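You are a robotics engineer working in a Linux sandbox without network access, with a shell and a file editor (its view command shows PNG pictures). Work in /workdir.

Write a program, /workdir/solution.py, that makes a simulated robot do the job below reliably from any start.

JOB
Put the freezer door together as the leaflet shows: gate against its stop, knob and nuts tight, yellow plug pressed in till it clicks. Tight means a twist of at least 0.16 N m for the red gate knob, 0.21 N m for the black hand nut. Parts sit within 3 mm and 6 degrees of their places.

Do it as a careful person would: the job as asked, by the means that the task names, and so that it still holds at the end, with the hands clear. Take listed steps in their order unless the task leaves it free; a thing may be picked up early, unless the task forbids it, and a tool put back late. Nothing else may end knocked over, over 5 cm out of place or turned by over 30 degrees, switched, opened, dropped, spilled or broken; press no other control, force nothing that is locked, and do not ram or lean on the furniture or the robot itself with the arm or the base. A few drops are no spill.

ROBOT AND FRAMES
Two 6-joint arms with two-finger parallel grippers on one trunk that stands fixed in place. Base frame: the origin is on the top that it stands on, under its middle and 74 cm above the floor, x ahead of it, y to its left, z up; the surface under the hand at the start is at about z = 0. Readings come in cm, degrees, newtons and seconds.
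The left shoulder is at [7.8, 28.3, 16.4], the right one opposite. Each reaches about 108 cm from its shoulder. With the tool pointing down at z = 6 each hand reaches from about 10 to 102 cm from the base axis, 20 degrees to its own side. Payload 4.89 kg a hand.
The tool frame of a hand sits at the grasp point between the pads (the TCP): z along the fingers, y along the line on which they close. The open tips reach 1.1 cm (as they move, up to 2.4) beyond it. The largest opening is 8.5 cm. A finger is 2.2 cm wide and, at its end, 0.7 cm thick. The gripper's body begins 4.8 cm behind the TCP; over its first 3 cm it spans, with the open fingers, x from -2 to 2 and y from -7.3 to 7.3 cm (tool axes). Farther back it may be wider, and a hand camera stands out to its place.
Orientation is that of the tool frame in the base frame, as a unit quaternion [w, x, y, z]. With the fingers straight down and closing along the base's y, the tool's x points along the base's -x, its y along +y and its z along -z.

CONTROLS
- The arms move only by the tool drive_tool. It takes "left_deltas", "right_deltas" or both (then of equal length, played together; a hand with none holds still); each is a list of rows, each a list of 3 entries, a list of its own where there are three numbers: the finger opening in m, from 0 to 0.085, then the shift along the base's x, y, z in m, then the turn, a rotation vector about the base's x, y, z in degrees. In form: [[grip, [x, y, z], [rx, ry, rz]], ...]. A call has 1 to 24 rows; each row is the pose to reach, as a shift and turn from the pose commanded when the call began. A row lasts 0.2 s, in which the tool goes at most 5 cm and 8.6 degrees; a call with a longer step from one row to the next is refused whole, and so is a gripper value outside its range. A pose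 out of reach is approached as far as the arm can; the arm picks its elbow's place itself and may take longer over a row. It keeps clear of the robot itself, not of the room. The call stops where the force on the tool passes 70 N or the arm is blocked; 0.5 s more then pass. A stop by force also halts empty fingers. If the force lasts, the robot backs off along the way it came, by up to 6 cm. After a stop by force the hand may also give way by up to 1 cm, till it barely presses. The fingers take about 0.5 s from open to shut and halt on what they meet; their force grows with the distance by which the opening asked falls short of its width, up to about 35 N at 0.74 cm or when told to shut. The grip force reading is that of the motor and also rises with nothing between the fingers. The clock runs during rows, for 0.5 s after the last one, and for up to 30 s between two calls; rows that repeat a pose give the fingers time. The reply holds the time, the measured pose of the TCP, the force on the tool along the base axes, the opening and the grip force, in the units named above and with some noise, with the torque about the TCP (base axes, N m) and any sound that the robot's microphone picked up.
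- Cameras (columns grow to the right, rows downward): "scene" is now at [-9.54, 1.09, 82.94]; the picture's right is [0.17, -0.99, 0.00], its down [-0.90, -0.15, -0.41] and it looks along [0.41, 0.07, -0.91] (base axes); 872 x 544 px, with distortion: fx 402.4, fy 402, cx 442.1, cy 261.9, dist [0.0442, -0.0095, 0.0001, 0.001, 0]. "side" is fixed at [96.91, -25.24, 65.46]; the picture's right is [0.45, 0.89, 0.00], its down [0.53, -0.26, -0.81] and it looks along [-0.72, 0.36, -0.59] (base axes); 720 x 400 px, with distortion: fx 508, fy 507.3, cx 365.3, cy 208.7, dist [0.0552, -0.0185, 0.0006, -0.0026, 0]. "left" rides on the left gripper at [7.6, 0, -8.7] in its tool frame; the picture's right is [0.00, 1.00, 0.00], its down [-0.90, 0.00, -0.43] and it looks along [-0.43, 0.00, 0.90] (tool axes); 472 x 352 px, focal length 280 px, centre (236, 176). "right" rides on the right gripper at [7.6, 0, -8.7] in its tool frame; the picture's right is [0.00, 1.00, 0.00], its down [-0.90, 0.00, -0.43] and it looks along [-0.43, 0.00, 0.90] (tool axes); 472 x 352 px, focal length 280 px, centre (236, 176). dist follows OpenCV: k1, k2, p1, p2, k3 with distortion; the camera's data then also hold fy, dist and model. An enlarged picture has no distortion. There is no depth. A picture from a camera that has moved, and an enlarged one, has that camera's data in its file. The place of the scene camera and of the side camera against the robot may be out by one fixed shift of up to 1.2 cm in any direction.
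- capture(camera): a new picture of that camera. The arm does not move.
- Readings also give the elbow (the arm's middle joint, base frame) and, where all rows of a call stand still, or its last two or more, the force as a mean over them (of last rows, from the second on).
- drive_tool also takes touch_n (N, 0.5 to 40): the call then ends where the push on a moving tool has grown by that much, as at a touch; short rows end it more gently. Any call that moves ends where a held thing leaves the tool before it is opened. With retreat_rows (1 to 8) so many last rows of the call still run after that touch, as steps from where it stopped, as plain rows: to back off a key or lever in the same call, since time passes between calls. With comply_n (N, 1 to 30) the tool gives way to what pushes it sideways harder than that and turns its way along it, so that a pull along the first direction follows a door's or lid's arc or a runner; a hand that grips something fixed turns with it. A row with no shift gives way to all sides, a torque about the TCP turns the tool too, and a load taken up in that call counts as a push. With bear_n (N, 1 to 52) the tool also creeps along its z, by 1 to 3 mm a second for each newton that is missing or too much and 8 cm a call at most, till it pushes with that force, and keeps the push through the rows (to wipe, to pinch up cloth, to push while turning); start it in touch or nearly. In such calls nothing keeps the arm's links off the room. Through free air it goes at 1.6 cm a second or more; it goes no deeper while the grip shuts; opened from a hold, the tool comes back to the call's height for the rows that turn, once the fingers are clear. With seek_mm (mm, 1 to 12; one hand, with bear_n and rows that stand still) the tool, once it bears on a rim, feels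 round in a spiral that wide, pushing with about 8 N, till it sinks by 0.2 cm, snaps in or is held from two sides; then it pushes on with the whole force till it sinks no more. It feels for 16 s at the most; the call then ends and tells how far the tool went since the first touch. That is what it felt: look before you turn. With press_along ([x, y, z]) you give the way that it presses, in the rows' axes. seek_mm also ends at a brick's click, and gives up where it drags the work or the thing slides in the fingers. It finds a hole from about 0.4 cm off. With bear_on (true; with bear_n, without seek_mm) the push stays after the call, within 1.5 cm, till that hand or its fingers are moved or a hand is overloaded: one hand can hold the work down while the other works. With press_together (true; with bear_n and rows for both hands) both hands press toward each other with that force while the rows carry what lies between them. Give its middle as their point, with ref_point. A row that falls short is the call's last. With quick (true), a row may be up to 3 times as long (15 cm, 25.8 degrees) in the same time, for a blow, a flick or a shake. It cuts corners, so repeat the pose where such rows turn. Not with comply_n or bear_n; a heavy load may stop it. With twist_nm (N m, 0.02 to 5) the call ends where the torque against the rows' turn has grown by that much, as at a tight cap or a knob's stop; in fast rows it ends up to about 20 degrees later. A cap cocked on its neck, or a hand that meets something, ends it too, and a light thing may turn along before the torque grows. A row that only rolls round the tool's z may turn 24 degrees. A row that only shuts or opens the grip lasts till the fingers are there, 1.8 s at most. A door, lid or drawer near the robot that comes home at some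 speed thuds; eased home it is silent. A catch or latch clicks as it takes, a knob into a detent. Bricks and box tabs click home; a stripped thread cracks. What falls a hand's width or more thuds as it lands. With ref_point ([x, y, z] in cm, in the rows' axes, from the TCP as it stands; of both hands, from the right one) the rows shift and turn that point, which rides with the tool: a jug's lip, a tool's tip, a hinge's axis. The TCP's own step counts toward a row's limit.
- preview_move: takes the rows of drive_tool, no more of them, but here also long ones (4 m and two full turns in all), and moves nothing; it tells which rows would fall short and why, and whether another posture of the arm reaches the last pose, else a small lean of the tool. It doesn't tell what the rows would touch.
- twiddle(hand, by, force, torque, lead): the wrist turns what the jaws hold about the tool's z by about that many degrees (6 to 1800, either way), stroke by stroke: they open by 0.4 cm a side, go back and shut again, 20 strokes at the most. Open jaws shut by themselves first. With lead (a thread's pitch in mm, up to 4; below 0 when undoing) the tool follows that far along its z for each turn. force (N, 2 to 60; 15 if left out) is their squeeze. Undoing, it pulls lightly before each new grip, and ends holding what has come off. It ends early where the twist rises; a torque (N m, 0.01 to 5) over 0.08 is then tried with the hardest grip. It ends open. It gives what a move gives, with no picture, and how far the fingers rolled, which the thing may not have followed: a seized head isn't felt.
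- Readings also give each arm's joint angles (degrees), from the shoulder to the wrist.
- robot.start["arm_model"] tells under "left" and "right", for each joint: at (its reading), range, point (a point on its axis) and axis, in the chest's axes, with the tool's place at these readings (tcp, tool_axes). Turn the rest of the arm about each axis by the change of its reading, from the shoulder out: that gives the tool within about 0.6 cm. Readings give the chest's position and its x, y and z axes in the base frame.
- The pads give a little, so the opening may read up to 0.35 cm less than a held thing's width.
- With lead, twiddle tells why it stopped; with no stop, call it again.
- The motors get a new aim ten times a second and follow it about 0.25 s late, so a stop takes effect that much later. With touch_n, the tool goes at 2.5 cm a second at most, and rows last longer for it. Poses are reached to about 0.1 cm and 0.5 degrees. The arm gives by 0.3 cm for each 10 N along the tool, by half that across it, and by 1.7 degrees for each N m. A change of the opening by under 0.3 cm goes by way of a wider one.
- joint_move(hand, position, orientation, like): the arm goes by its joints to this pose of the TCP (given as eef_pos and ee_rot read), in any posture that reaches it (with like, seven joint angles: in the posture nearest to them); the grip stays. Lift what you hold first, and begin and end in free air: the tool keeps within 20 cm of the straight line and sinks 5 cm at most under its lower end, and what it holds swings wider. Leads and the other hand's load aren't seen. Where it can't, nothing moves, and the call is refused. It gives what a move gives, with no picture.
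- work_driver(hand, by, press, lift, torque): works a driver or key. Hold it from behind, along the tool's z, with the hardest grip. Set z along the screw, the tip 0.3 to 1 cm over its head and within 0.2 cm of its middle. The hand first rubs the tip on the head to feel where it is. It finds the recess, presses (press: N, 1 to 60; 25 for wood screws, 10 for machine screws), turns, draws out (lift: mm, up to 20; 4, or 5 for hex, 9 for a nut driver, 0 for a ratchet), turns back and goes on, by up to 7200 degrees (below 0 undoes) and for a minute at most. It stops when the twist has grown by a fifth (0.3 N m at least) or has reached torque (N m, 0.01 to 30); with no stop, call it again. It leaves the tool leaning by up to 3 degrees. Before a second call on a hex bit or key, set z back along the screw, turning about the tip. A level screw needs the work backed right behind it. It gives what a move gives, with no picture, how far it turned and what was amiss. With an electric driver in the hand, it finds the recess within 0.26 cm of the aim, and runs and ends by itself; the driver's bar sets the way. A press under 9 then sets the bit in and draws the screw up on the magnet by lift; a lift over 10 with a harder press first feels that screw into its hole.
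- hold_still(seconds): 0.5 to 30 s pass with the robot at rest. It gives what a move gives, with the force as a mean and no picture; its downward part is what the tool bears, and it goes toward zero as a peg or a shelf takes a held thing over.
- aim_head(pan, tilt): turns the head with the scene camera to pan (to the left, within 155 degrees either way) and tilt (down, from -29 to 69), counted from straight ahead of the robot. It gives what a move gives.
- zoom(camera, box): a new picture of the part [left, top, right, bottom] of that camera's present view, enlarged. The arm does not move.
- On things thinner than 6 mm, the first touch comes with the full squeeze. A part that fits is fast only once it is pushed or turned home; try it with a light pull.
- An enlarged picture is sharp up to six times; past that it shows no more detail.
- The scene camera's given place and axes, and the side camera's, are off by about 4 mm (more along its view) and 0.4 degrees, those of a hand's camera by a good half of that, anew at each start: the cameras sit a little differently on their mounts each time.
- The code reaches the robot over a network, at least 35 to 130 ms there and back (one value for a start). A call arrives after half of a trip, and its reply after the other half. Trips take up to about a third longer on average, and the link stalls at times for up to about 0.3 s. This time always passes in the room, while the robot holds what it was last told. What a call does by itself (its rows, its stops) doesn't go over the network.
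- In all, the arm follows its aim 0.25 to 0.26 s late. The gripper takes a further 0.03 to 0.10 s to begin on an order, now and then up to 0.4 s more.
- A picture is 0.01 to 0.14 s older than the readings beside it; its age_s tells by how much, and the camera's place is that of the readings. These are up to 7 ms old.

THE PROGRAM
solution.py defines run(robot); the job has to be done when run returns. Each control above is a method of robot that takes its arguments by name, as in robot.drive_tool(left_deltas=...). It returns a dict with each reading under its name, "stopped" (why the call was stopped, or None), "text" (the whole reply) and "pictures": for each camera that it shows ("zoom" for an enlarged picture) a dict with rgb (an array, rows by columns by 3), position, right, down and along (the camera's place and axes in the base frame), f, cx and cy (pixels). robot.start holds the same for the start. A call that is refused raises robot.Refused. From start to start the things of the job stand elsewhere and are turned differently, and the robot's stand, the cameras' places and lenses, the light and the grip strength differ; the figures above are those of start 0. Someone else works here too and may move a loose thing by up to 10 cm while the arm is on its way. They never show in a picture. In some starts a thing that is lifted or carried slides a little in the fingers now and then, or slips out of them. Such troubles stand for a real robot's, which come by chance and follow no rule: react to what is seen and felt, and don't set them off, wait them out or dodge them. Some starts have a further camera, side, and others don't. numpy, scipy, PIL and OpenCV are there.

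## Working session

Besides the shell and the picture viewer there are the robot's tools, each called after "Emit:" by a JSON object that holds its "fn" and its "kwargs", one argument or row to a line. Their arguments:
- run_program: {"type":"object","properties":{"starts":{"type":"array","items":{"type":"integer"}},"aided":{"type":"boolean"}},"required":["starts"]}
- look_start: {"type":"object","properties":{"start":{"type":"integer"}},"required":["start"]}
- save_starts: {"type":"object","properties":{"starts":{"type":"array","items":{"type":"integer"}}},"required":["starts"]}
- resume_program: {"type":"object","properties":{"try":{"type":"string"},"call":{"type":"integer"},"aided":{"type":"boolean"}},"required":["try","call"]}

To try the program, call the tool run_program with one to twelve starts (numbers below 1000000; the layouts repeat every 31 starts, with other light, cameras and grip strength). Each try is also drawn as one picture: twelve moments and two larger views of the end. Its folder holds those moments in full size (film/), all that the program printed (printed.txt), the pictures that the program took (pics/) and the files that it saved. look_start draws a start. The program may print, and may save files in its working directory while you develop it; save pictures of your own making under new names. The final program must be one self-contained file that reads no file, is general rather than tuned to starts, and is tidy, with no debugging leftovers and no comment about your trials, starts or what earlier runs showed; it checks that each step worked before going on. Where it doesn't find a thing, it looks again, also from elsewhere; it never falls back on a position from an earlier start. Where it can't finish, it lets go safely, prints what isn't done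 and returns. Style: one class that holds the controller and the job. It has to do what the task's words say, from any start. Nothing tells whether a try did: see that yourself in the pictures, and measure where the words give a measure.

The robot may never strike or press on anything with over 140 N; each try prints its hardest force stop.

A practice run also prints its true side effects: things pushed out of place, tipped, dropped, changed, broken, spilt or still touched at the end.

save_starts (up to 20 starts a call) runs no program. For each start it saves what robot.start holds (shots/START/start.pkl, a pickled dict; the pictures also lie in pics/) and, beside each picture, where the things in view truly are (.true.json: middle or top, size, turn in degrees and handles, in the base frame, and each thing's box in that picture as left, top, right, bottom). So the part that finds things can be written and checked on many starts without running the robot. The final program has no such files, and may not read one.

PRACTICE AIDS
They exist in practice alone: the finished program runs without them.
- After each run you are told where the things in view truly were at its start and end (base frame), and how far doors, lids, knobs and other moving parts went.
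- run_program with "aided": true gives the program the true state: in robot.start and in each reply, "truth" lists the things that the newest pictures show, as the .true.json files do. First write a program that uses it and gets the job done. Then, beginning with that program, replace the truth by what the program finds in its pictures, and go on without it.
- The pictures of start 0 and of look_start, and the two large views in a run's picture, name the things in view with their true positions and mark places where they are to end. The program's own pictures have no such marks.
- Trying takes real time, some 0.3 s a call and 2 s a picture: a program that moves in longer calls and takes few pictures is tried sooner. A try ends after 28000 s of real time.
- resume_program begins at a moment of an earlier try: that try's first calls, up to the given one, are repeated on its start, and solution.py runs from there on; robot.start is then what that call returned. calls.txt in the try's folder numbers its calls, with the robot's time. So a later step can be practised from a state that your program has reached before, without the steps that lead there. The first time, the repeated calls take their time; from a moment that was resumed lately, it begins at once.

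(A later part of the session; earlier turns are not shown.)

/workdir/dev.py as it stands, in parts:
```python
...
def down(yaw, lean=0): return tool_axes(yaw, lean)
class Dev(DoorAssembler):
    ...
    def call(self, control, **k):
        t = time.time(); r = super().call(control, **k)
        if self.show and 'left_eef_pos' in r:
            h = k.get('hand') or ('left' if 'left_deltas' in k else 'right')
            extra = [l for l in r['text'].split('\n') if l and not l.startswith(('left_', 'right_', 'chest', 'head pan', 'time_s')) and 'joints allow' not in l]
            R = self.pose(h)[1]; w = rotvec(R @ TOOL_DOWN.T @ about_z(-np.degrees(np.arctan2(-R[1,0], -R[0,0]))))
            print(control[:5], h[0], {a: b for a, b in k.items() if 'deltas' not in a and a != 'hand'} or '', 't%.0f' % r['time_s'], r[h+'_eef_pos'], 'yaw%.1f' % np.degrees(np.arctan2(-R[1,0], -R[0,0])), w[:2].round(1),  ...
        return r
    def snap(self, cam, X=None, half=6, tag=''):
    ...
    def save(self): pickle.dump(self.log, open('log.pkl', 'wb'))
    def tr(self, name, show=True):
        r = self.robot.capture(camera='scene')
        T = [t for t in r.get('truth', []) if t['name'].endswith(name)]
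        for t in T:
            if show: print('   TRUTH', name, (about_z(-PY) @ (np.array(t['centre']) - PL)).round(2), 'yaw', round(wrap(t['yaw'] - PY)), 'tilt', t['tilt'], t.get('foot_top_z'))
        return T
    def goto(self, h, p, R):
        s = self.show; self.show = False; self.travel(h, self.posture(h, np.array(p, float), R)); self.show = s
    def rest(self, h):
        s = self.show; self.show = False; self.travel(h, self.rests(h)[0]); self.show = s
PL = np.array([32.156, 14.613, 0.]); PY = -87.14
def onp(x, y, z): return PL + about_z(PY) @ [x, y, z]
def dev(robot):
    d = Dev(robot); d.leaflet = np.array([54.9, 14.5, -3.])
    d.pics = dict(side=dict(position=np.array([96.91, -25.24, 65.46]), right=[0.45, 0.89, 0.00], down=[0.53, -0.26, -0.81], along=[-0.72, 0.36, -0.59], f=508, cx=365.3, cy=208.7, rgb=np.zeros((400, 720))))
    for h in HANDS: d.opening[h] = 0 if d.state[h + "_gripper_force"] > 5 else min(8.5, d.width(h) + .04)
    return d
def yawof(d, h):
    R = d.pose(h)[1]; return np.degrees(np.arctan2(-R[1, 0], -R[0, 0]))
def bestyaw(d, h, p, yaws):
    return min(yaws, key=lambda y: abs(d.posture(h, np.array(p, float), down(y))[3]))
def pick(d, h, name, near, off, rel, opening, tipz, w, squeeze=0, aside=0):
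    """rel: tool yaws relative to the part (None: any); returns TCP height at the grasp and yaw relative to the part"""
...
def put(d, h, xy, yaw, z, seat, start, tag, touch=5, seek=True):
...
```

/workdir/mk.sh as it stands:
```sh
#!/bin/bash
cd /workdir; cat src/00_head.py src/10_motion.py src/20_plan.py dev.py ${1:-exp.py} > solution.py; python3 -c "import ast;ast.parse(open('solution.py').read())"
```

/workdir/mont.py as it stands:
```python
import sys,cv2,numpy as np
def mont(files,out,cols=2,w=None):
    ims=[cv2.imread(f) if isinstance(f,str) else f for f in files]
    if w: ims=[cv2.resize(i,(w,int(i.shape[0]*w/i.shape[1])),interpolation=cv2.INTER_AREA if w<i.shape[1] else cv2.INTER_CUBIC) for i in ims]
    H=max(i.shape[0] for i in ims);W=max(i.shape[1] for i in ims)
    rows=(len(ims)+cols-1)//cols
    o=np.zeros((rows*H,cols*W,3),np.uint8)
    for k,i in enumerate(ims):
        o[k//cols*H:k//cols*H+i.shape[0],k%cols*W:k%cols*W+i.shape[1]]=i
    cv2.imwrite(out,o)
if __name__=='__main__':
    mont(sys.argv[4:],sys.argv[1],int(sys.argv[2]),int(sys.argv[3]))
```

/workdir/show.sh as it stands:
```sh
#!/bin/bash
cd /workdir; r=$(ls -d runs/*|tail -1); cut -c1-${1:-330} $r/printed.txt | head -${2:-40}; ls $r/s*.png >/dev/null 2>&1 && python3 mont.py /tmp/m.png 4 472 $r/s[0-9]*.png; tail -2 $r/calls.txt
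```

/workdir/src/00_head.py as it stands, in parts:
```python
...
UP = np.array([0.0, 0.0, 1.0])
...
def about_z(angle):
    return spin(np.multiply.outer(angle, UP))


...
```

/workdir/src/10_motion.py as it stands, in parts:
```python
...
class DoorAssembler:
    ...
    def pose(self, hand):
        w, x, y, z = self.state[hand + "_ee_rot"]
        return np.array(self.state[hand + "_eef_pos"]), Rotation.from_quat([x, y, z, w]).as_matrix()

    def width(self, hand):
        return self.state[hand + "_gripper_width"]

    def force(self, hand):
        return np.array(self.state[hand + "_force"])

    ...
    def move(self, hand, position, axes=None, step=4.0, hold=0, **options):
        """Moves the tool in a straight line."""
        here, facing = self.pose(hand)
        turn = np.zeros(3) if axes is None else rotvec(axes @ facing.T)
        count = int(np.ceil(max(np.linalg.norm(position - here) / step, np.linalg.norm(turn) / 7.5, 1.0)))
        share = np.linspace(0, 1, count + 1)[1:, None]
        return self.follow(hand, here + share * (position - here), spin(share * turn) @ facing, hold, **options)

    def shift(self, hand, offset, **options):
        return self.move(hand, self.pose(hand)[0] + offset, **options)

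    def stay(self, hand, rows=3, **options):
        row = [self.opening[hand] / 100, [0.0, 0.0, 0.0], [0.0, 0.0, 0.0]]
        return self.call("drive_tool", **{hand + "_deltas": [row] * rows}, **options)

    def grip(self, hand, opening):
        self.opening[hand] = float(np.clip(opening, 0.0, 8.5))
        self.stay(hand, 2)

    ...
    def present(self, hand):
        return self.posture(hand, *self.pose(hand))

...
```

```bash
cd /workdir
cat > exp.py <<'EOF'
def run(robot):
    d = dev(robot); h = 'right'
    d.shift(h, 10 * UP); d.rest(h); h = 'left'
    z, rel = pick(d, h, 'bar', (12.8, -28.2), (0, 0), [0, 180], 3.8, .45, 2.2)
    y = bestyaw(d, h, onp(0, -4.8, 10), [PY, PY + 180]); R = down(y); g = onp(0, -4.8, 0)
    d.goto(h, g + (z + 10.5) * UP, R)
    d.snap(h, onp(0, -4.8, 9), 9, 'bar_over')
    for off in ([0, 0], [.1, 0], [.2, 0], [0, .1], [0, .2], [0, -.15], [-.15, 0], [.3, .2]):
        q = onp(off[0], -4.8 + off[1], 0)
        d.show = False
        d.move(h, q + (z + 8.4) * UP, R, hold=1)
        d.move(h, q + (z + 7.2) * UP, R, step=.2, touch_n=4); print(off, (about_z(-PY) @ (d.pose(h)[0] - g - z * UP)).round(2), '%.1f' % (yawof(d, h) - y), d.force(h))
    d.show = True
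    d.stay(h, 3, bear_n=8, seek_mm=5); print((about_z(-PY) @ (d.pose(h)[0] - g - z * UP)).round(2)); d.tr('bar')
    d.snap(h, onp(0, -4.8, 7), 9, 'bar_seek')
    d.save()
EOF
./mk.sh
```

```text
(no output)
```

Emit:
{"fn": "resume_program", "kwargs": {
  "try": "015_start0",
  "call": 112,
  "aided": true
}}

```text
start 0: the program ran to its end; ended at 310 s after 36 calls; force stops 0; side effects: door bar is still touched; picture: runs/017_start0/film.png
truly, at the start (base frame, cm): round steel door plate middle [32.1, 15.8, 4.0], turned -87.0 degrees; red port seal middle [7.3, 22.4, 0.8], turned -99.0 degrees; white slide gate middle [23.0, 38.2, 1.8], turned 171.0 degrees; pressure bar middle [12.8, -28.2, 0.6], turned -139.0 degrees; gate spring middle [15.5, -2.8, 1.0], turned -152.0 degrees; gate spring middle [15.4, 4.8, 1.0], turned 130.0 degrees; steel chute middle [38.2, 42.6, 2.5], turned 39.0 degrees; steel filler neck middle [40.5, -4.5, 2.4], turned 56.0 degrees; black hand nut middle [29.4, -8.4, 0.9], turned -106.0 degrees; black hand nut middle [34.8, -21.7, 0.9], turned 70.0 degrees; red gate knob middle [35.5, 34.7, 1.5], turned -7.0 degrees; yellow filler plug middle [44.4, -17.2, 1.4], turned -42.0 degrees; door leaflet middle [64.5, 14.0, 13.3], turned -90.0 degrees; glove carton middle [68.0, 61.0, 6.0], turned -95.0 degrees
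truly, at the end (base frame, cm): round steel door plate middle [32.1, 15.8, 4.0], turned -87.0 degrees; white slide gate middle [28.9, 14.4, 4.4], turned -87.0 degrees; pressure bar middle [27.4, 14.3, 3.8], turned -87.0 degrees; gate spring middle [15.5, -2.8, 1.0], turned -152.0 degrees; gate spring middle [15.4, 4.8, 1.0], turned 130.0 degrees; steel chute middle [38.2, 42.6, 2.5], turned 39.0 degrees; steel filler neck middle [40.5, -4.5, 2.4], turned 56.0 degrees; black hand nut middle [29.4, -8.4, 0.9], turned -106.0 degrees; black hand nut middle [34.8, -21.7, 0.9], turned 70.0 degrees; red gate knob middle [32.1, 14.6, 6.7], turned 35.0 degrees; yellow filler plug middle [44.4, -17.2, 1.4], turned -42.0 degrees; door leaflet middle [64.5, 14.0, 13.3], turned -90.0 degrees
drive r  t263 [32.16, 14.68, 18.44] yaw-23.7 [ 0.2 -0.5] F [0.1, 0.4, -0.7] M [0.02, -0.01, -0.03] w 4.25 0.1 
drive l  t272 [12.87, -28.22, 8.84] yaw-139.0 [0. 0.] F [-0.3, 0.1, 0.1] M [0.0, 0.0, 0.02] w 3.8 0.1 
drive l  t274 [12.74, -28.27, 2.75] yaw-139.0 [0. 0.] F [-0.6, 0.1, -0.3] M [-0.04, 0.05, 0.01] w 3.8 0.1 
drive l  t276 [12.74, -28.26, 2.76] yaw-139.0 [0. 0.] F [0.0, 0.3, 0.5] M [-0.02, -0.04, -0.02] w 2.21 34.8 
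drive l  t277 [12.88, -28.34, 13.74] yaw-139.0 [0. 0.] F [-0.1, 0.2, -1.7] M [0.01, 0.01, 0.01] w 2.21 34.6 
[0, 0] [ 0.04 -0.03  7.13] -0.3 [-0.4 -1.1 -1.5]
[0.1, 0] [0.11 0.09 7.29] -0.1 [-0.6  0.6 -2.2]
[0.2, 0] [ 0.13 -0.08  7.22] -0.1 [-0.1  1.4 -3.7]
[0, 0.1] [0.04 0.09 7.97] -0.1 [ 0.1 -0.7 -2.3]
[0, 0.2] [0.06 0.19 8.02] -0.1 [-0.6  0.1 -1.9]
[0, -0.15] [ 0.01 -0.1   7.48] -0.1 [ 0.7  0.9 -2.9]
[-0.15, 0] [-0.1  -0.01  7.99] -0.1 [ 1.1 -1.5 -1.6]
[0.3, 0.2] [0.31 0.18 8.01] -0.1 [-0.2 -0.3 -2.6]
drive l {'bear_n': 8, 'seek_mm': 5} t310 [27.42, 14.28, 6.01] yaw-87.1 [0.3 0.2] F [-0.6, 0.3, -2.1] M [0.03, 0.01, -0.01] w 2.21 34.4 the left tool went since the first touch: [-0.15, 0.21, -4.78] | stopped in row 3: it sank and bears again, or is held from two sides
[0.1  0.05 3.25]
   TRUTH bar [ 0.08 -4.77  3.8 ] yaw 0 tilt 0 [3.2, 4.5]
```

```bash
cd /workdir; ./show.sh 200 3
```

```text
drive r  t263 [32.16, 14.68, 18.44] yaw-23.7 [ 0.2 -0.5] F [0.1, 0.4, -0.7] M [0.02, -0.01, -0.03] w 4.25 0.1 
drive l  t272 [12.87, -28.22, 8.84] yaw-139.0 [0. 0.] F [-0.3, 0.1, 0.1] M [0.0, 0.0, 0.02] w 3.8 0.1 
drive l  t274 [12.74, -28.27, 2.75] yaw-139.0 [0. 0.] F [-0.6, 0.1, -0.3] M [-0.04, 0.05, 0.01] w 3.8 0.1 
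147 309.8 s capture
148 309.9 s zoom
```

View /tmp/m.png

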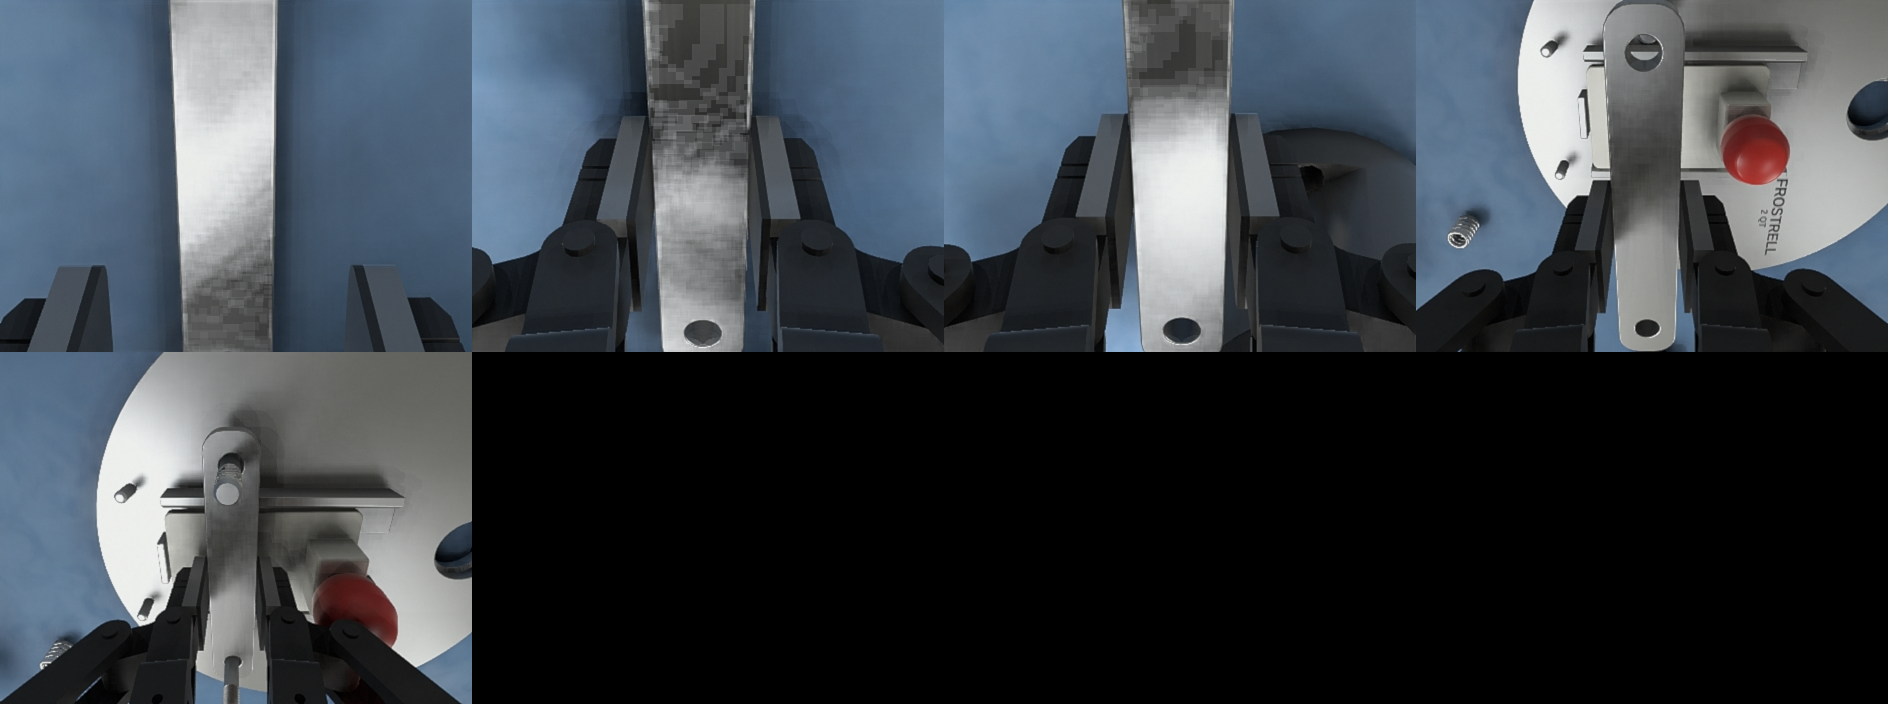

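```bash
cd /workdir && cat > exp.py <<'EOF'
def run(robot):
    d = dev(robot); h = 'left'
    d.grip(h, 2.9); d.shift(h, 10 * UP); d.tr('bar'); d.tr('gate')
    for near, x in (((15.4, 4.8), 5.3), ((15.5, -2.8), -5.3)):
        d.show = False
        z, rel = pick(d, h, 'spring', near, (0, 0), np.arange(12) * 30, 3, .5, 1.4)
        d.show = True; print('width', d.width(h))
        put(d, h, (x, -4.8), bestyaw(d, h, onp(x, -4.8, 10), PY + np.arange(4) * 90), z, 4.44, 8.5, 'spring', touch=3)
        d.grip(h, 2.4); d.shift(h, 8 * UP); d.tr('spring')
    d.show = False
    z, rel = pick(d, h, 'nut', (29.4, -8.4), (0, 0), np.arange(6) * 60 + 90, 4.4, .5, 2.9)
    d.show = True; print('width', d.width(h), z)
    put(d, h, (5.3, -4.8), PY + 90, z, 7.4, 8.5, 'nut', seek=False)
    d.save()
EOF
./mk.sh
```

```text
(no output)
```

Emit:
{"fn": "resume_program", "kwargs": {
  "try": "017_start0",
  "call": 148,
  "aided": true
}}

```text
start 0: the program ran to its end; ended at 372 s after 68 calls; force stops 0; side effects: door nut is still touched; picture: runs/018_start0/film.png
truly, at the start (base frame, cm): round steel door plate middle [32.1, 15.8, 4.0], turned -87.0 degrees; red port seal middle [7.3, 22.4, 0.8], turned -99.0 degrees; white slide gate middle [23.0, 38.2, 1.8], turned 171.0 degrees; pressure bar middle [12.8, -28.2, 0.6], turned -139.0 degrees; gate spring middle [15.5, -2.8, 1.0], turned -152.0 degrees; gate spring middle [15.4, 4.8, 1.0], turned 130.0 degrees; steel chute middle [38.2, 42.6, 2.5], turned 39.0 degrees; steel filler neck middle [40.5, -4.5, 2.4], turned 56.0 degrees; black hand nut middle [29.4, -8.4, 0.9], turned -106.0 degrees; black hand nut middle [34.8, -21.7, 0.9], turned 70.0 degrees; red gate knob middle [35.5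, 34.7, 1.5], turned -7.0 degrees; yellow filler plug middle [44.4, -17.2, 1.4], turned -42.0 degrees; door leaflet middle [64.5, 14.0, 13.3], turned -90.0 degrees; glove carton middle [68.0, 61.0, 6.0], turned -95.0 degrees
truly, at the end (base frame, cm): round steel door plate middle [32.1, 15.8, 4.0], turned -87.0 degrees; red port seal middle [27.3, 14.4, 1.8], turned 77.0 degrees; white slide gate middle [29.3, 14.5, 4.4], turned -87.0 degrees; pressure bar middle [27.4, 14.4, 3.8], turned -87.0 degrees; gate spring middle [27.1, 19.8, 5.4], turned -88.0 degrees; gate spring middle [27.5, 9.1, 5.4], turned -177.0 degrees; steel chute middle [38.2, 42.6, 2.5], turned 39.0 degrees; steel filler neck middle [40.5, -4.5, 2.4], turned 56.0 degrees; black hand nut middle [27.9, 9.1, 8.9], turned -27.0 degrees; black hand nut middle [34.8, -21.7, 0.9], turned 70.0 degrees; red gate knob middle [32.5, 14.6, 6.7], turned 35.0 degrees; yellow filler plug middle [44.4, -17.2, 1.4], turned -42.0 degrees; door leaflet middle [64.5, 14.0, 13.3], turned -90.0 degrees
 [ 16.56 -17.5    1.  ] yaw -65 tilt 0 [0.0, 2.0]
   TRUTH spring [ 5.28 -4.73  8.9 ] yaw -90 tilt 1 [7.9, 9.9]
drive l {'bear_n': 8, 'seek_mm': 4} t332 [27.47, 9.15, 7.47] yaw2.6 [-0.3 -0.6] F [1.5, 0.0, -0.2] M [-0.02, 0.0, 0.01] w 1.44 34.5 the left tool went since the first touch: [-0.19, 0.11, 0.0] | stopped in row 3: it sank and bears again, or is held from two sides
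spring bottom 4.42
   TRUTH spring [ 16.56 -17.5    1.  ] yaw -65 tilt 0 [0.0, 2.0]
   TRUTH spring [ 5.27 -4.93  5.4 ] yaw -90 tilt 0 [4.4, 6.4]
drive l  t333 [27.47, 9.15, 7.46] yaw2.6 [-0.3 -0.6] F [0.8, -0.2, 0.1] M [0.0, 0.0, 0.01] w 2.45 0.2 
drive l  t334 [27.44, 9.17, 15.41] yaw2.8 [-0.3 -0.7] F [0.4, 0.4, 0.2] M [0.01, -0.01, 0.02] w 2.45 0.1 
   TRUTH spring [ 16.56 -17.5    1.  ] yaw -65 tilt 0 [0.0, 2.0]
   TRUTH spring [ 5.27 -4.93  5.4 ] yaw -90 tilt 0 [4.4, 6.4]
width 1.45
drive l  t346 [27.07, 19.73, 11.4] yaw2.7 [ 0.2 -0.2] F [-0.2, -0.5, 0.5] M [0.01, -0.01, 0.0] w 1.45 34.8 
drive l {'touch_n': 3} t349 [27.15, 19.59, 8.85] yaw2.7 [ 0.1 -0.2] F [0.4, 0.3, -0.2] M [0.0, -0.01, 0.03] w 1.45 35.3 stopped in row 16: the force on the tool changed by as much as was asked
spring bottom 6.00
   TRUTH spring [-5.23 -4.8   7.  ] yaw -1 tilt 0 [6.0, 8.0]
   TRUTH spring [ 5.27 -4.93  5.4 ] yaw -90 tilt 0 [4.4, 6.4]
drive l {'bear_n': 8, 'seek_mm': 4} t355 [27.2, 19.78, 7.28] yaw2.6 [-0.5 -0. ] F [-1.2, -1.1, 0.5] M [0.01, -0.01, -0.02] w 1.45 34.7 the left tool went since the first touch: [0.06, 0.2, 0.0] | stopped in row 3: it sank and bears again, or is held from two sides
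spring bottom 4.43
   TRUTH spring [-5.43 -4.79  5.4 ] yaw -1 tilt 0 [4.4, 6.4]
   TRUTH spring [ 5.27 -4.93  5.4 ] yaw -90 tilt 0 [4.4, 6.4]
drive l  t356 [27.21, 19.78, 7.28] yaw2.6 [-0.5 -0. ] F [-0.4, 0.3, -0.3] M [-0.01, 0.0, 0.03] w 2.43 0.0 
drive l  t357 [27.21, 19.9, 15.25] yaw2.6 [-0.6 -0.2] F [0.2, 0.0, 0.4] M [-0.01, -0.01, 0.01] w 2.43 0.1 
   TRUTH spring [-5.43 -4.79  5.4 ] yaw -1 tilt 0 [4.4, 6.4]
   TRUTH spring [ 5.27 -4.93  5.4 ] yaw -90 tilt 0 [4.4, 6.4]
width 3.19 2.76
drive l  t370 [27.55, 9.05, 11.15] yaw2.6 [0.2 0.1] F [-0.3, 0.0, -0.9] M [0.01, -0.01, -0.01] w 3.19 34.4 
drive l {'touch_n': 5} t371 [27.62, 9.05, 10.74] yaw2.6 [0.2 0.1] F [0.0, 0.5, 0.8] M [0.0, 0.0, 0.01] w 3.19 34.9 stopped in row 4: the force on the tool changed by as much as was asked
nut bottom 7.98
   TRUTH nut [ 5.29 -4.53  8.9 ] yaw 60 tilt 0 [8.0, 9.8]
   TRUTH nut [36.4   0.83  0.9 ] yaw 157 tilt 0 [0.0, 1.8]
```

```bash
cd /workdir; ./show.sh 200 16
```

```text
drive l  t311 [27.44, 14.3, 5.98] yaw-87.5 [-0.2  0.3] F [0.7, -0.5, -0.2] M [0.0, 0.02, -0.02] w 2.97 0.0 
drive l  t312 [27.33, 14.35, 16.12] yaw-87.5 [-0.2  0.2] F [-0.7, 0.1, -0.1] M [0.02, 0.01, -0.03] w 2.97 0.1 
   TRUTH bar [-0.02 -4.76  3.8 ] yaw 0 tilt 0 [3.2, 4.4]
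   TRUTH gate [-0.03 -2.86  4.4 ] yaw 0 tilt 0 [2.6, 6.2]
width 1.44
drive l  t323 [27.75, 9.0, 11.6] yaw2.6 [0.2 0.2] F [-0.1, 0.0, -0.1] M [0.01, -0.04, -0.02] w 1.44 35.1 
drive l {'touch_n': 3} t325 [27.69, 9.05, 10.97] yaw2.6 [0.2 0.2] F [-0.6, 0.7, -0.7] M [0.04, 0.03, 0.01] w 1.44 35.2 stopped in row 5: the force on the tool changed by as much as was asked
spring bottom 7.92
   TRUTH spring [ 16.56 -17.5    1.  ] yaw -65 tilt 0 [0.0, 2.0]
   TRUTH spring [ 5.28 -4.73  8.9 ] yaw -90 tilt 1 [7.9, 9.9]
drive l {'bear_n': 8, 'seek_mm': 4} t332 [27.47, 9.15, 7.47] yaw2.6 [-0.3 -0.6] F [1.5, 0.0, -0.2] M [-0.02, 0.0, 0.01] w 1.44 34.5 the left tool went since the first touch: [-0.19, 0.11, 0.0] | stopp
spring bottom 4.42
   TRUTH spring [ 16.56 -17.5    1.  ] yaw -65 tilt 0 [0.0, 2.0]
   TRUTH spring [ 5.27 -4.93  5.4 ] yaw -90 tilt 0 [4.4, 6.4]
drive l  t333 [27.47, 9.15, 7.46] yaw2.6 [-0.3 -0.6] F [0.8, -0.2, 0.1] M [0.0, 0.0, 0.01] w 2.45 0.2 
drive l  t334 [27.44, 9.17, 15.41] yaw2.8 [-0.3 -0.7] F [0.4, 0.4, 0.2] M [0.01, -0.01, 0.02] w 2.45 0.1 
215 371.4 s capture
216 371.5 s zoom
```

View /tmp/m.png

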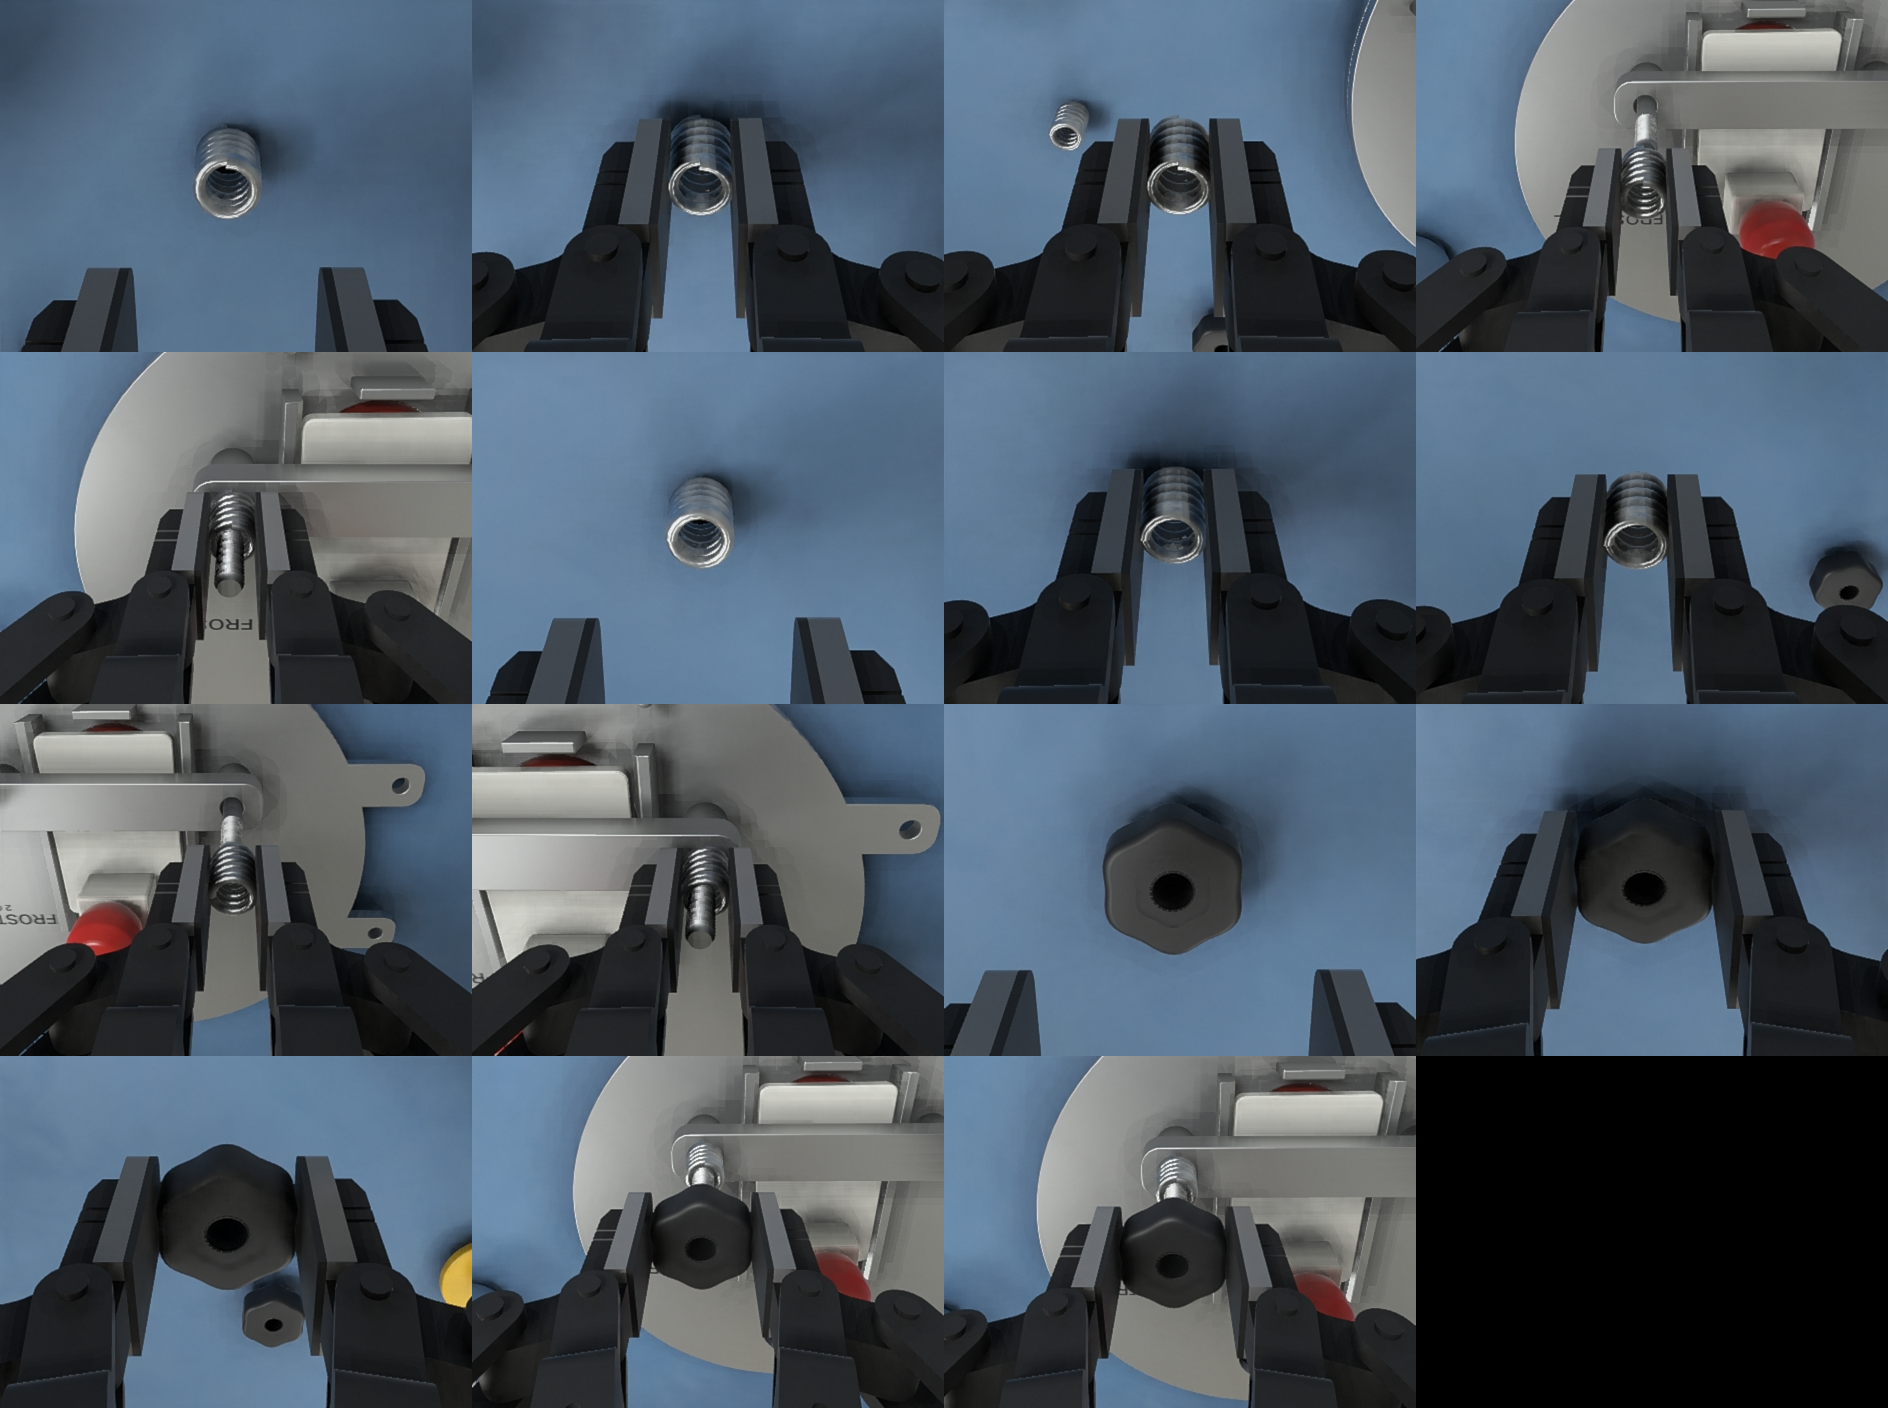

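```bash
cd /workdir && cat > exp.py <<'EOF'
def run(robot):
    d = dev(robot); h = 'left'; z = 2.76; t0 = time.time()
    d.stay(h, 3, bear_n=6, seek_mm=4); print('bottom', d.pose(h)[0][2] - z); d.tr('nut')
    print(d.present(h), d.state['left_joint angles'], time.time() - t0)
    roll = d.present(h)[3]
    def turn(a, g, **k):
        n = int(np.ceil(abs(a) / 23.5)); return [[g / 100, [0, 0, 0], [0, 0, a * (i + 1) / n]] for i in range(n)]
    d.call('drive_tool', left_deltas=turn(-145 - roll, 0), twist_nm=.2); d.stay(h); 
    for i in range(8):
        d.show = False
        d.call('drive_tool', left_deltas=[[.04, [0, 0, 0], [0, 0, 0]]] + turn(290, 4) + [[.04, [0, 0, 0], [0, 0, 290]]] + [[0, [0, 0, 0], [0, 0, 290]]])
        d.show = True
        d.call('drive_tool', left_deltas=turn(-290, 0), twist_nm=.2)
        if i % 4 == 3: d.tr('nut'); print(time.time() - t0)
    d.save()
EOF
./mk.sh
```

```text
(no output)
```

Emit:
{"fn": "resume_program", "kwargs": {
  "try": "018_start0",
  "call": 216,
  "aided": true
}}

```text
start 0: the program ran to its end; ended at 441 s after 22 calls; force stops 0; side effects: door nut is still touched; picture: runs/019_start0/film.png
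truly, at the start (base frame, cm): round steel door plate middle [32.1, 15.8, 4.0], turned -87.0 degrees; red port seal middle [7.3, 22.4, 0.8], turned -99.0 degrees; white slide gate middle [23.0, 38.2, 1.8], turned 171.0 degrees; pressure bar middle [12.8, -28.2, 0.6], turned -139.0 degrees; gate spring middle [15.5, -2.8, 1.0], turned -152.0 degrees; gate spring middle [15.4, 4.8, 1.0], turned 130.0 degrees; steel chute middle [38.2, 42.6, 2.5], turned 39.0 degrees; steel filler neck middle [40.5, -4.5, 2.4], turned 56.0 degrees; black hand nut middle [29.4, -8.4, 0.9], turned -106.0 degrees; black hand nut middle [34.8, -21.7, 0.9], turned 70.0 degrees; red gate knob middle [35.5, 34.7, 1.5], turned -7.0 degrees; yellow filler plug middle [44.4, -17.2, 1.4], turned -42.0 degrees; door leaflet middle [64.5, 14.0, 13.3], turned -90.0 degrees; glove carton middle [68.0, 61.0, 6.0], turned -95.0 degrees
truly, at the end (base frame, cm): round steel door plate middle [32.0, 15.8, 4.0], turned -88.0 degrees; red port seal middle [27.2, 14.5, 1.8], turned 76.0 degrees; white slide gate middle [29.2, 14.5, 4.4], turned -87.0 degrees; pressure bar middle [27.3, 14.4, 3.8], turned -88.0 degrees; gate spring middle [27.1, 19.8, 5.4], turned -88.0 degrees; gate spring middle [27.4, 9.2, 5.4], turned -177.0 degrees; steel chute middle [38.2, 42.6, 2.5], turned 39.0 degrees; steel filler neck middle [40.5, -4.5, 2.4], turned 56.0 degrees; black hand nut middle [27.5, 9.1, 7.3], turned -58.0 degrees; black hand nut middle [34.8, -21.7, 0.9], turned 70.0 degrees; red gate knob middle [32.4, 14.6, 6.7], turned 35.0 degrees; yellow filler plug middle [44.4, -17.2, 1.4], turned -42.0 degrees; door leaflet middle [64.5, 14.0, 13.3], turned -90.0 degrees
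drive l {'bear_n': 6, 'seek_mm': 4} t376 [27.37, 9.1, 9.93] yaw2.6 [0.1 0. ] F [-0.5, -0.6, -0.2] M [0.0, -0.01, -0.03] w 3.19 35.0 the left tool went since the first touch: [-0.27, 0.07, -0.82] | stopped in row 3: it sank and bears again, or is held from two sides
bottom 7.17
   TRUTH nut [ 5.28 -4.83  8.1 ] yaw 60 tilt 0 [7.2, 9.0]
   TRUTH nut [36.4   0.83  0.9 ] yaw 157 tilt 0 [0.0, 1.8]
[-37.08  36.92  34.13  39.72   0.09   0.07] [37.1, -4.9, 0.0, 133.8, 128.8, 90.0, 39.6] 12.994986057281494
drive l {'twist_nm': 0.2} t378 [27.71, 9.13, 9.87] yaw177.9 [-0.  -0.7] F [12.2, 0.3, -5.4] M [-0.03, -0.33, 0.0] w 3.19 35.2 
drive l  t380 [27.71, 9.13, 9.87] yaw177.9 [-0.  -0.7] F [12.2, 1.2, -5.4] M [0.01, -0.31, 0.02] w 3.19 34.8 
drive l {'twist_nm': 0.2} t388 [27.51, 9.12, 9.86] yaw178.2 [-0.  -0.3] F [6.7, 0.5, -0.1] M [0.01, -0.22, 0.04] w 3.1 34.6 
drive l {'twist_nm': 0.2} t396 [27.51, 9.14, 9.89] yaw177.8 [-0.  -0.1] F [5.1, 0.2, -0.1] M [0.04, -0.18, 0.03] w 3.16 34.9 
drive l {'twist_nm': 0.2} t404 [27.48, 9.13, 9.84] yaw178.1 [ 0.1 -0.1] F [4.6, 0.3, 0.2] M [-0.05, -0.02, 0.04] w 3.2 35.0 
drive l {'twist_nm': 0.2} t412 [27.46, 9.12, 9.82] yaw177.8 [-0.  -0.1] F [4.2, -3.0, 0.1] M [0.03, 0.0, 0.04] w 3.13 35.0 
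   TRUTH nut [ 5.27 -4.93  7.6 ] yaw 157 tilt 0 [6.7, 8.5]
   TRUTH nut [36.4   0.83  0.9 ] yaw 157 tilt 0 [0.0, 1.8]
86.01988482475281
drive l {'twist_nm': 0.2} t420 [27.53, 9.11, 9.83] yaw177.8 [-0.  -0.3] F [7.7, 0.3, -0.4] M [0.0, -0.24, 0.02] w 3.15 35.2 
drive l {'twist_nm': 0.2} t428 [27.48, 9.14, 9.84] yaw177.9 [ 0.1 -0.2] F [4.3, 0.7, -0.3] M [-0.04, -0.01, 0.02] w 3.19 34.5 
drive l {'twist_nm': 0.2} t436 [27.41, 9.1, 9.84] yaw-149.0 [ 0.  -0.1] F [-2.5, 0.3, 1.8] M [-0.18, -0.04, -0.1] w 3.08 35.2 stopped in row 13: the torque grew by the amount asked
drive l {'twist_nm': 0.2} t441 [27.42, 9.17, 9.85] yaw135.1 [-0.4  0.2] F [-0.7, -0.6, 0.5] M [0.05, -0.06, 0.0] w 3.13 34.4 stopped in row 2: the torque grew by the amount asked
   TRUTH nut [ 5.27 -4.93  7.3 ] yaw 29 tilt 0 [6.4, 8.2]
   TRUTH nut [36.4   0.83  0.9 ] yaw 157 tilt 0 [0.0, 1.8]
148.1970498561859
```

```bash
cd /workdir; ./show.sh 300 6
```

```text
drive l {'bear_n': 6, 'seek_mm': 4} t376 [27.37, 9.1, 9.93] yaw2.6 [0.1 0. ] F [-0.5, -0.6, -0.2] M [0.0, -0.01, -0.03] w 3.19 35.0 the left tool went since the first touch: [-0.27, 0.07, -0.82] | stopped in row 3: it sank and bears again, or is held from two sides
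bottom 7.17
   TRUTH nut [ 5.28 -4.83  8.1 ] yaw 60 tilt 0 [7.2, 9.0]
   TRUTH nut [36.4   0.83  0.9 ] yaw 157 tilt 0 [0.0, 1.8]
[-37.08  36.92  34.13  39.72   0.09   0.07] [37.1, -4.9, 0.0, 133.8, 128.8, 90.0, 39.6] 12.994986057281494
drive l {'twist_nm': 0.2} t378 [27.71, 9.13, 9.87] yaw177.9 [-0.  -0.7] F [12.2, 0.3, -5.4] M [-0.03, -0.33, 0.0] w 3.19 35.2 
237 441.2 s drive_tool
238 441.2 s capture
```

```bash
cd /workdir
cat > exp.py <<'EOF'
def run(robot):
    global PL, PY
    d = dev(robot); h = 'left'; t0 = time.time(); PL = PL + [-.08, .02, 0]; PY -= .4
    d.show = False; y0 = yawof(d, h)
    for i in range(10):
        r = d.call('drive_tool', left_deltas=[[0, [0, 0, 0], [0, 0, -2]]] * 2)
        extra = [l for l in r['text'].split('\n') if l and not l.startswith(('left_', 'right_', 'chest', 'head pan', 'time_s')) and 'joints allow' not in l]
        print('%.1f' % (y0 - yawof(d, h)), r['left_moment'][2], d.width(h), extra, end='; ')
    d.tr('nut'); d.grip(h, 4.2); d.shift(h, 8 * UP)
    d.rest(h); h = 'right'
    z, rel = pick(d, h, 'chute', (38.2, 42.6), (0, -.75), [0, 180], 2.0, 2.2, .3)
    d.show = True; print('width', d.width(h), z, rel)
    put(d, h, (0, -9.8 - .75), PY + rel, z, 1.7, 3.6, 'chute', touch=4)
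    d.grip(h, 1.6); d.shift(h, 8 * UP); d.tr('chute'); d.show = False
    z, rel = pick(d, h, 'neck', (40.5, -4.5), (0, 0), np.arange(12) * 30, 6, 1.8, 4.3)
    d.show = True; print('width', d.width(h), z, rel)
    put(d, h, (0, 8.19), PY + 180, z, 1.07, 2.3, 'neck', touch=5)
    d.stay(h, 6, bear_n=25); print(d.pose(h)[0][2] - z); d.tr('neck')
    d.grip(h, 5.4); d.shift(h, 8 * UP); d.show = False
    z, rel = pick(d, h, 'plug', (44.4, -17.2), (0, 0), np.arange(12) * 30, 3.4, 1.25, 1.8)
    d.show = True; print('width', d.width(h), z, rel)
    put(d, h, (0, 8.19), PY + 180, z, 5.2, 6.5, 'plug', touch=5, seek=False)
    d.save(); print(time.time() - t0)
EOF
./mk.sh
```

```text
(no output)
```

Emit:
{"fn": "resume_program", "kwargs": {
  "try": "019_start0",
  "call": 238,
  "aided": true
}}

```text
start 0: the program ran to its end; ended at 523 s after 81 calls; force stops 0; side effects: door plug is still touched; picture: runs/020_start0/film.png
truly, at the start (base frame, cm): round steel door plate middle [32.1, 15.8, 4.0], turned -87.0 degrees; red port seal middle [7.3, 22.4, 0.8], turned -99.0 degrees; white slide gate middle [23.0, 38.2, 1.8], turned 171.0 degrees; pressure bar middle [12.8, -28.2, 0.6], turned -139.0 degrees; gate spring middle [15.5, -2.8, 1.0], turned -152.0 degrees; gate spring middle [15.4, 4.8, 1.0], turned 130.0 degrees; steel chute middle [38.2, 42.6, 2.5], turned 39.0 degrees; steel filler neck middle [40.5, -4.5, 2.4], turned 56.0 degrees; black hand nut middle [29.4, -8.4, 0.9], turned -106.0 degrees; black hand nut middle [34.8, -21.7, 0.9], turned 70.0 degrees; red gate knob middle [35.5, 34.7, 1.5], turned -7.0 degrees; yellow filler plug middle [44.4, -17.2, 1.4], turned -42.0 degrees; door leaflet middle [64.5, 14.0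, 13.3], turned -90.0 degrees; glove carton middle [68.0, 61.0, 6.0], turned -95.0 degrees
truly, at the end (base frame, cm): round steel door plate middle [32.0, 15.8, 4.0], turned -88.0 degrees; red port seal middle [27.2, 14.5, 1.8], turned 76.0 degrees; white slide gate middle [29.2, 14.5, 4.4], turned -87.0 degrees; pressure bar middle [27.3, 14.4, 3.8], turned -88.0 degrees; gate spring middle [27.1, 19.8, 5.4], turned -88.0 degrees; gate spring middle [27.4, 9.2, 5.4], turned -177.0 degrees; steel chute middle [22.3, 14.2, 4.2], turned -88.0 degrees; steel filler neck middle [40.2, 15.0, 3.5], turned 125.0 degrees; black hand nut middle [27.5, 9.1, 7.3], turned -71.0 degrees; black hand nut middle [34.8, -21.7, 0.9], turned 70.0 degrees; red gate knob middle [32.4, 14.6, 6.7], turned 35.0 degrees; yellow filler plug middle [40.3, 15.2, 7.2], turned 33.0 degrees; door leaflet middle [64.5, 14.0, 13.3], turned -90.0 degrees
04, 0.0, 0.0] w 0.27 30.4 
drive r {'touch_n': 4} t478 [21.59, 14.09, 7.69] yaw-87.6 [ 0.  -0.2] F [0.0, -0.1, -0.7] M [0.03, 0.03, 0.02] w 0.27 30.4 stopped in row 4: the force on the tool changed by as much as was asked
chute bottom 3.13
   TRUTH chute [ 0.21 -9.79  5.6 ] yaw 0 tilt 0 [3.1, 8.1]
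drive r {'bear_n': 8, 'seek_mm': 4} t482 [21.57, 14.26, 6.27] yaw-87.7 [0.2 0.1] F [0.7, 0.4, 1.3] M [0.04, -0.01, -0.01] w 0.27 30.1 the right tool went since the first touch: [-0.04, 0.14, -1.4] | stopped in row 3: it sank and bears again, or is held from two sides
chute bottom 1.71
   TRUTH chute [ 0.01 -9.79  4.2 ] yaw 0 tilt 0 [1.7, 6.7]
drive r  t483 [21.57, 14.26, 6.27] yaw-87.7 [0.2 0.1] F [-0.1, -0.4, 1.2] M [0.01, -0.02, 0.01] w 1.6 0.1 
drive r  t484 [21.34, 14.4, 14.42] yaw-87.7 [0.4 0.1] F [-0.5, -0.1, 0.7] M [0.03, 0.0, -0.01] w 1.6 0.1 
   TRUTH chute [ 0.01 -9.79  4.2 ] yaw 0 tilt 0 [1.7, 6.7]
width 4.24 4.1 330.0
drive r  t498 [40.37, 15.1, 6.37] yaw92.2 [ 0.2 -0.1] F [-0.5, -0.1, -2.3] M [-0.01, -0.03, 0.01] w 4.24 35.0 
drive r {'touch_n': 5} t499 [40.37, 15.04, 5.77] yaw92.2 [ 0.2 -0.1] F [-0.6, 0.2, -0.3] M [0.01, -0.04, 0.01] w 4.24 34.9 stopped in row 6: the force on the tool changed by as much as was asked
neck bottom 1.67
   TRUTH neck [-0.11  8.34  4.1 ] yaw -150 tilt 1 [1.7, 6.6]
drive r {'bear_n': 8, 'seek_mm': 4} t504 [40.17, 14.91, 5.13] yaw92.8 [-0.   0.5] F [-0.3, 0.3, 0.9] M [0.01, -0.03, 0.03] w 4.24 34.4 the right tool went since the first touch: [-0.19, -0.13, -0.63] | stopped in row 3: it sank and bears again, or is held from two sides
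neck bottom 1.03
   TRUTH neck [0.08 8.13 3.5 ] yaw -149 tilt 0 [1.0, 5.9]
drive r {'bear_n': 25} t506 [40.24, 14.98, 4.97] yaw92.6 [0.2 0.3] F [-1.8, -2.8, 23.3] M [-0.11, 0.06, -0.05] w 4.24 33.7 
0.8700000000000001
   TRUTH neck [-0.02  8.13  3.5 ] yaw -148 tilt 0 [1.1, 5.9]
drive r  t508 [40.23, 14.97, 4.96] yaw92.6 [0.1 0.4] F [-0.1, 0.8, 0.5] M [0.02, 0.01, 0.03] w 5.35 0.0 
drive r  t509 [40.01, 14.89, 11.82] yaw92.6 [0.2 0.3] F [-0.3, -0.9, -1.0] M [-0.01, 0.02, 0.03] w 5.35 0.1 
width 1.77 3.61 60.0
drive r  t521 [40.28, 15.04, 10.25] yaw92.3 [0.1 0.2] F [0.7, 0.2, -0.6] M [-0.04, 0.01, 0.02] w 1.77 34.6 
drive r {'touch_n': 5} t523 [40.27, 15.19, 9.49] yaw92.3 [0.1 0.2] F [-0.4, 0.9, 1.4] M [-0.01, 0.01, 0.0] w 1.77 34.6 stopped in row 6: the force on the tool changed by as much as was asked
plug bottom 5.88
   TRUTH plug [-0.21  8.24  7.2 ] yaw 121 tilt 0 [5.9, 8.6]
131.1448061466217
```

```bash
cd /workdir; ./show.sh 400 6
```

```text
1.4 0.3 3.06 []; 3.1 0.47 3.12 []; 5.0 0.46 3.12 []; 6.9 0.49 3.12 []; 8.7 0.43 3.12 []; 11.1 0.52 3.12 []; 12.8 0.54 3.12 []; 14.7 0.57 3.15 []; 17.0 0.48 3.15 []; 19.1 0.49 3.15 [];    TRUTH nut [ 5.33 -4.81  7.3 ] yaw 17 tilt 0 [6.4, 8.2]
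   TRUTH nut [36.42  1.16  0.9 ] yaw 158 tilt 0 [0.0, 1.8]
width 0.27 4.56 0.0
drive r  t476 [21.38, 14.03, 8.15] yaw-87.6 [ 0.  -0.2] F [-0.5, -0.6, -1.8] M [-0.04, 0.0, 0.0] w 0.27 30.4 
drive r {'touch_n': 4} t478 [21.59, 14.09, 7.69] yaw-87.6 [ 0.  -0.2] F [0.0, -0.1, -0.7] M [0.03, 0.03, 0.02] w 0.27 30.4 stopped in row 4: the force on the tool changed by as much as was asked
chute bottom 3.13
318 523.1 s capture
319 523.2 s zoom
```

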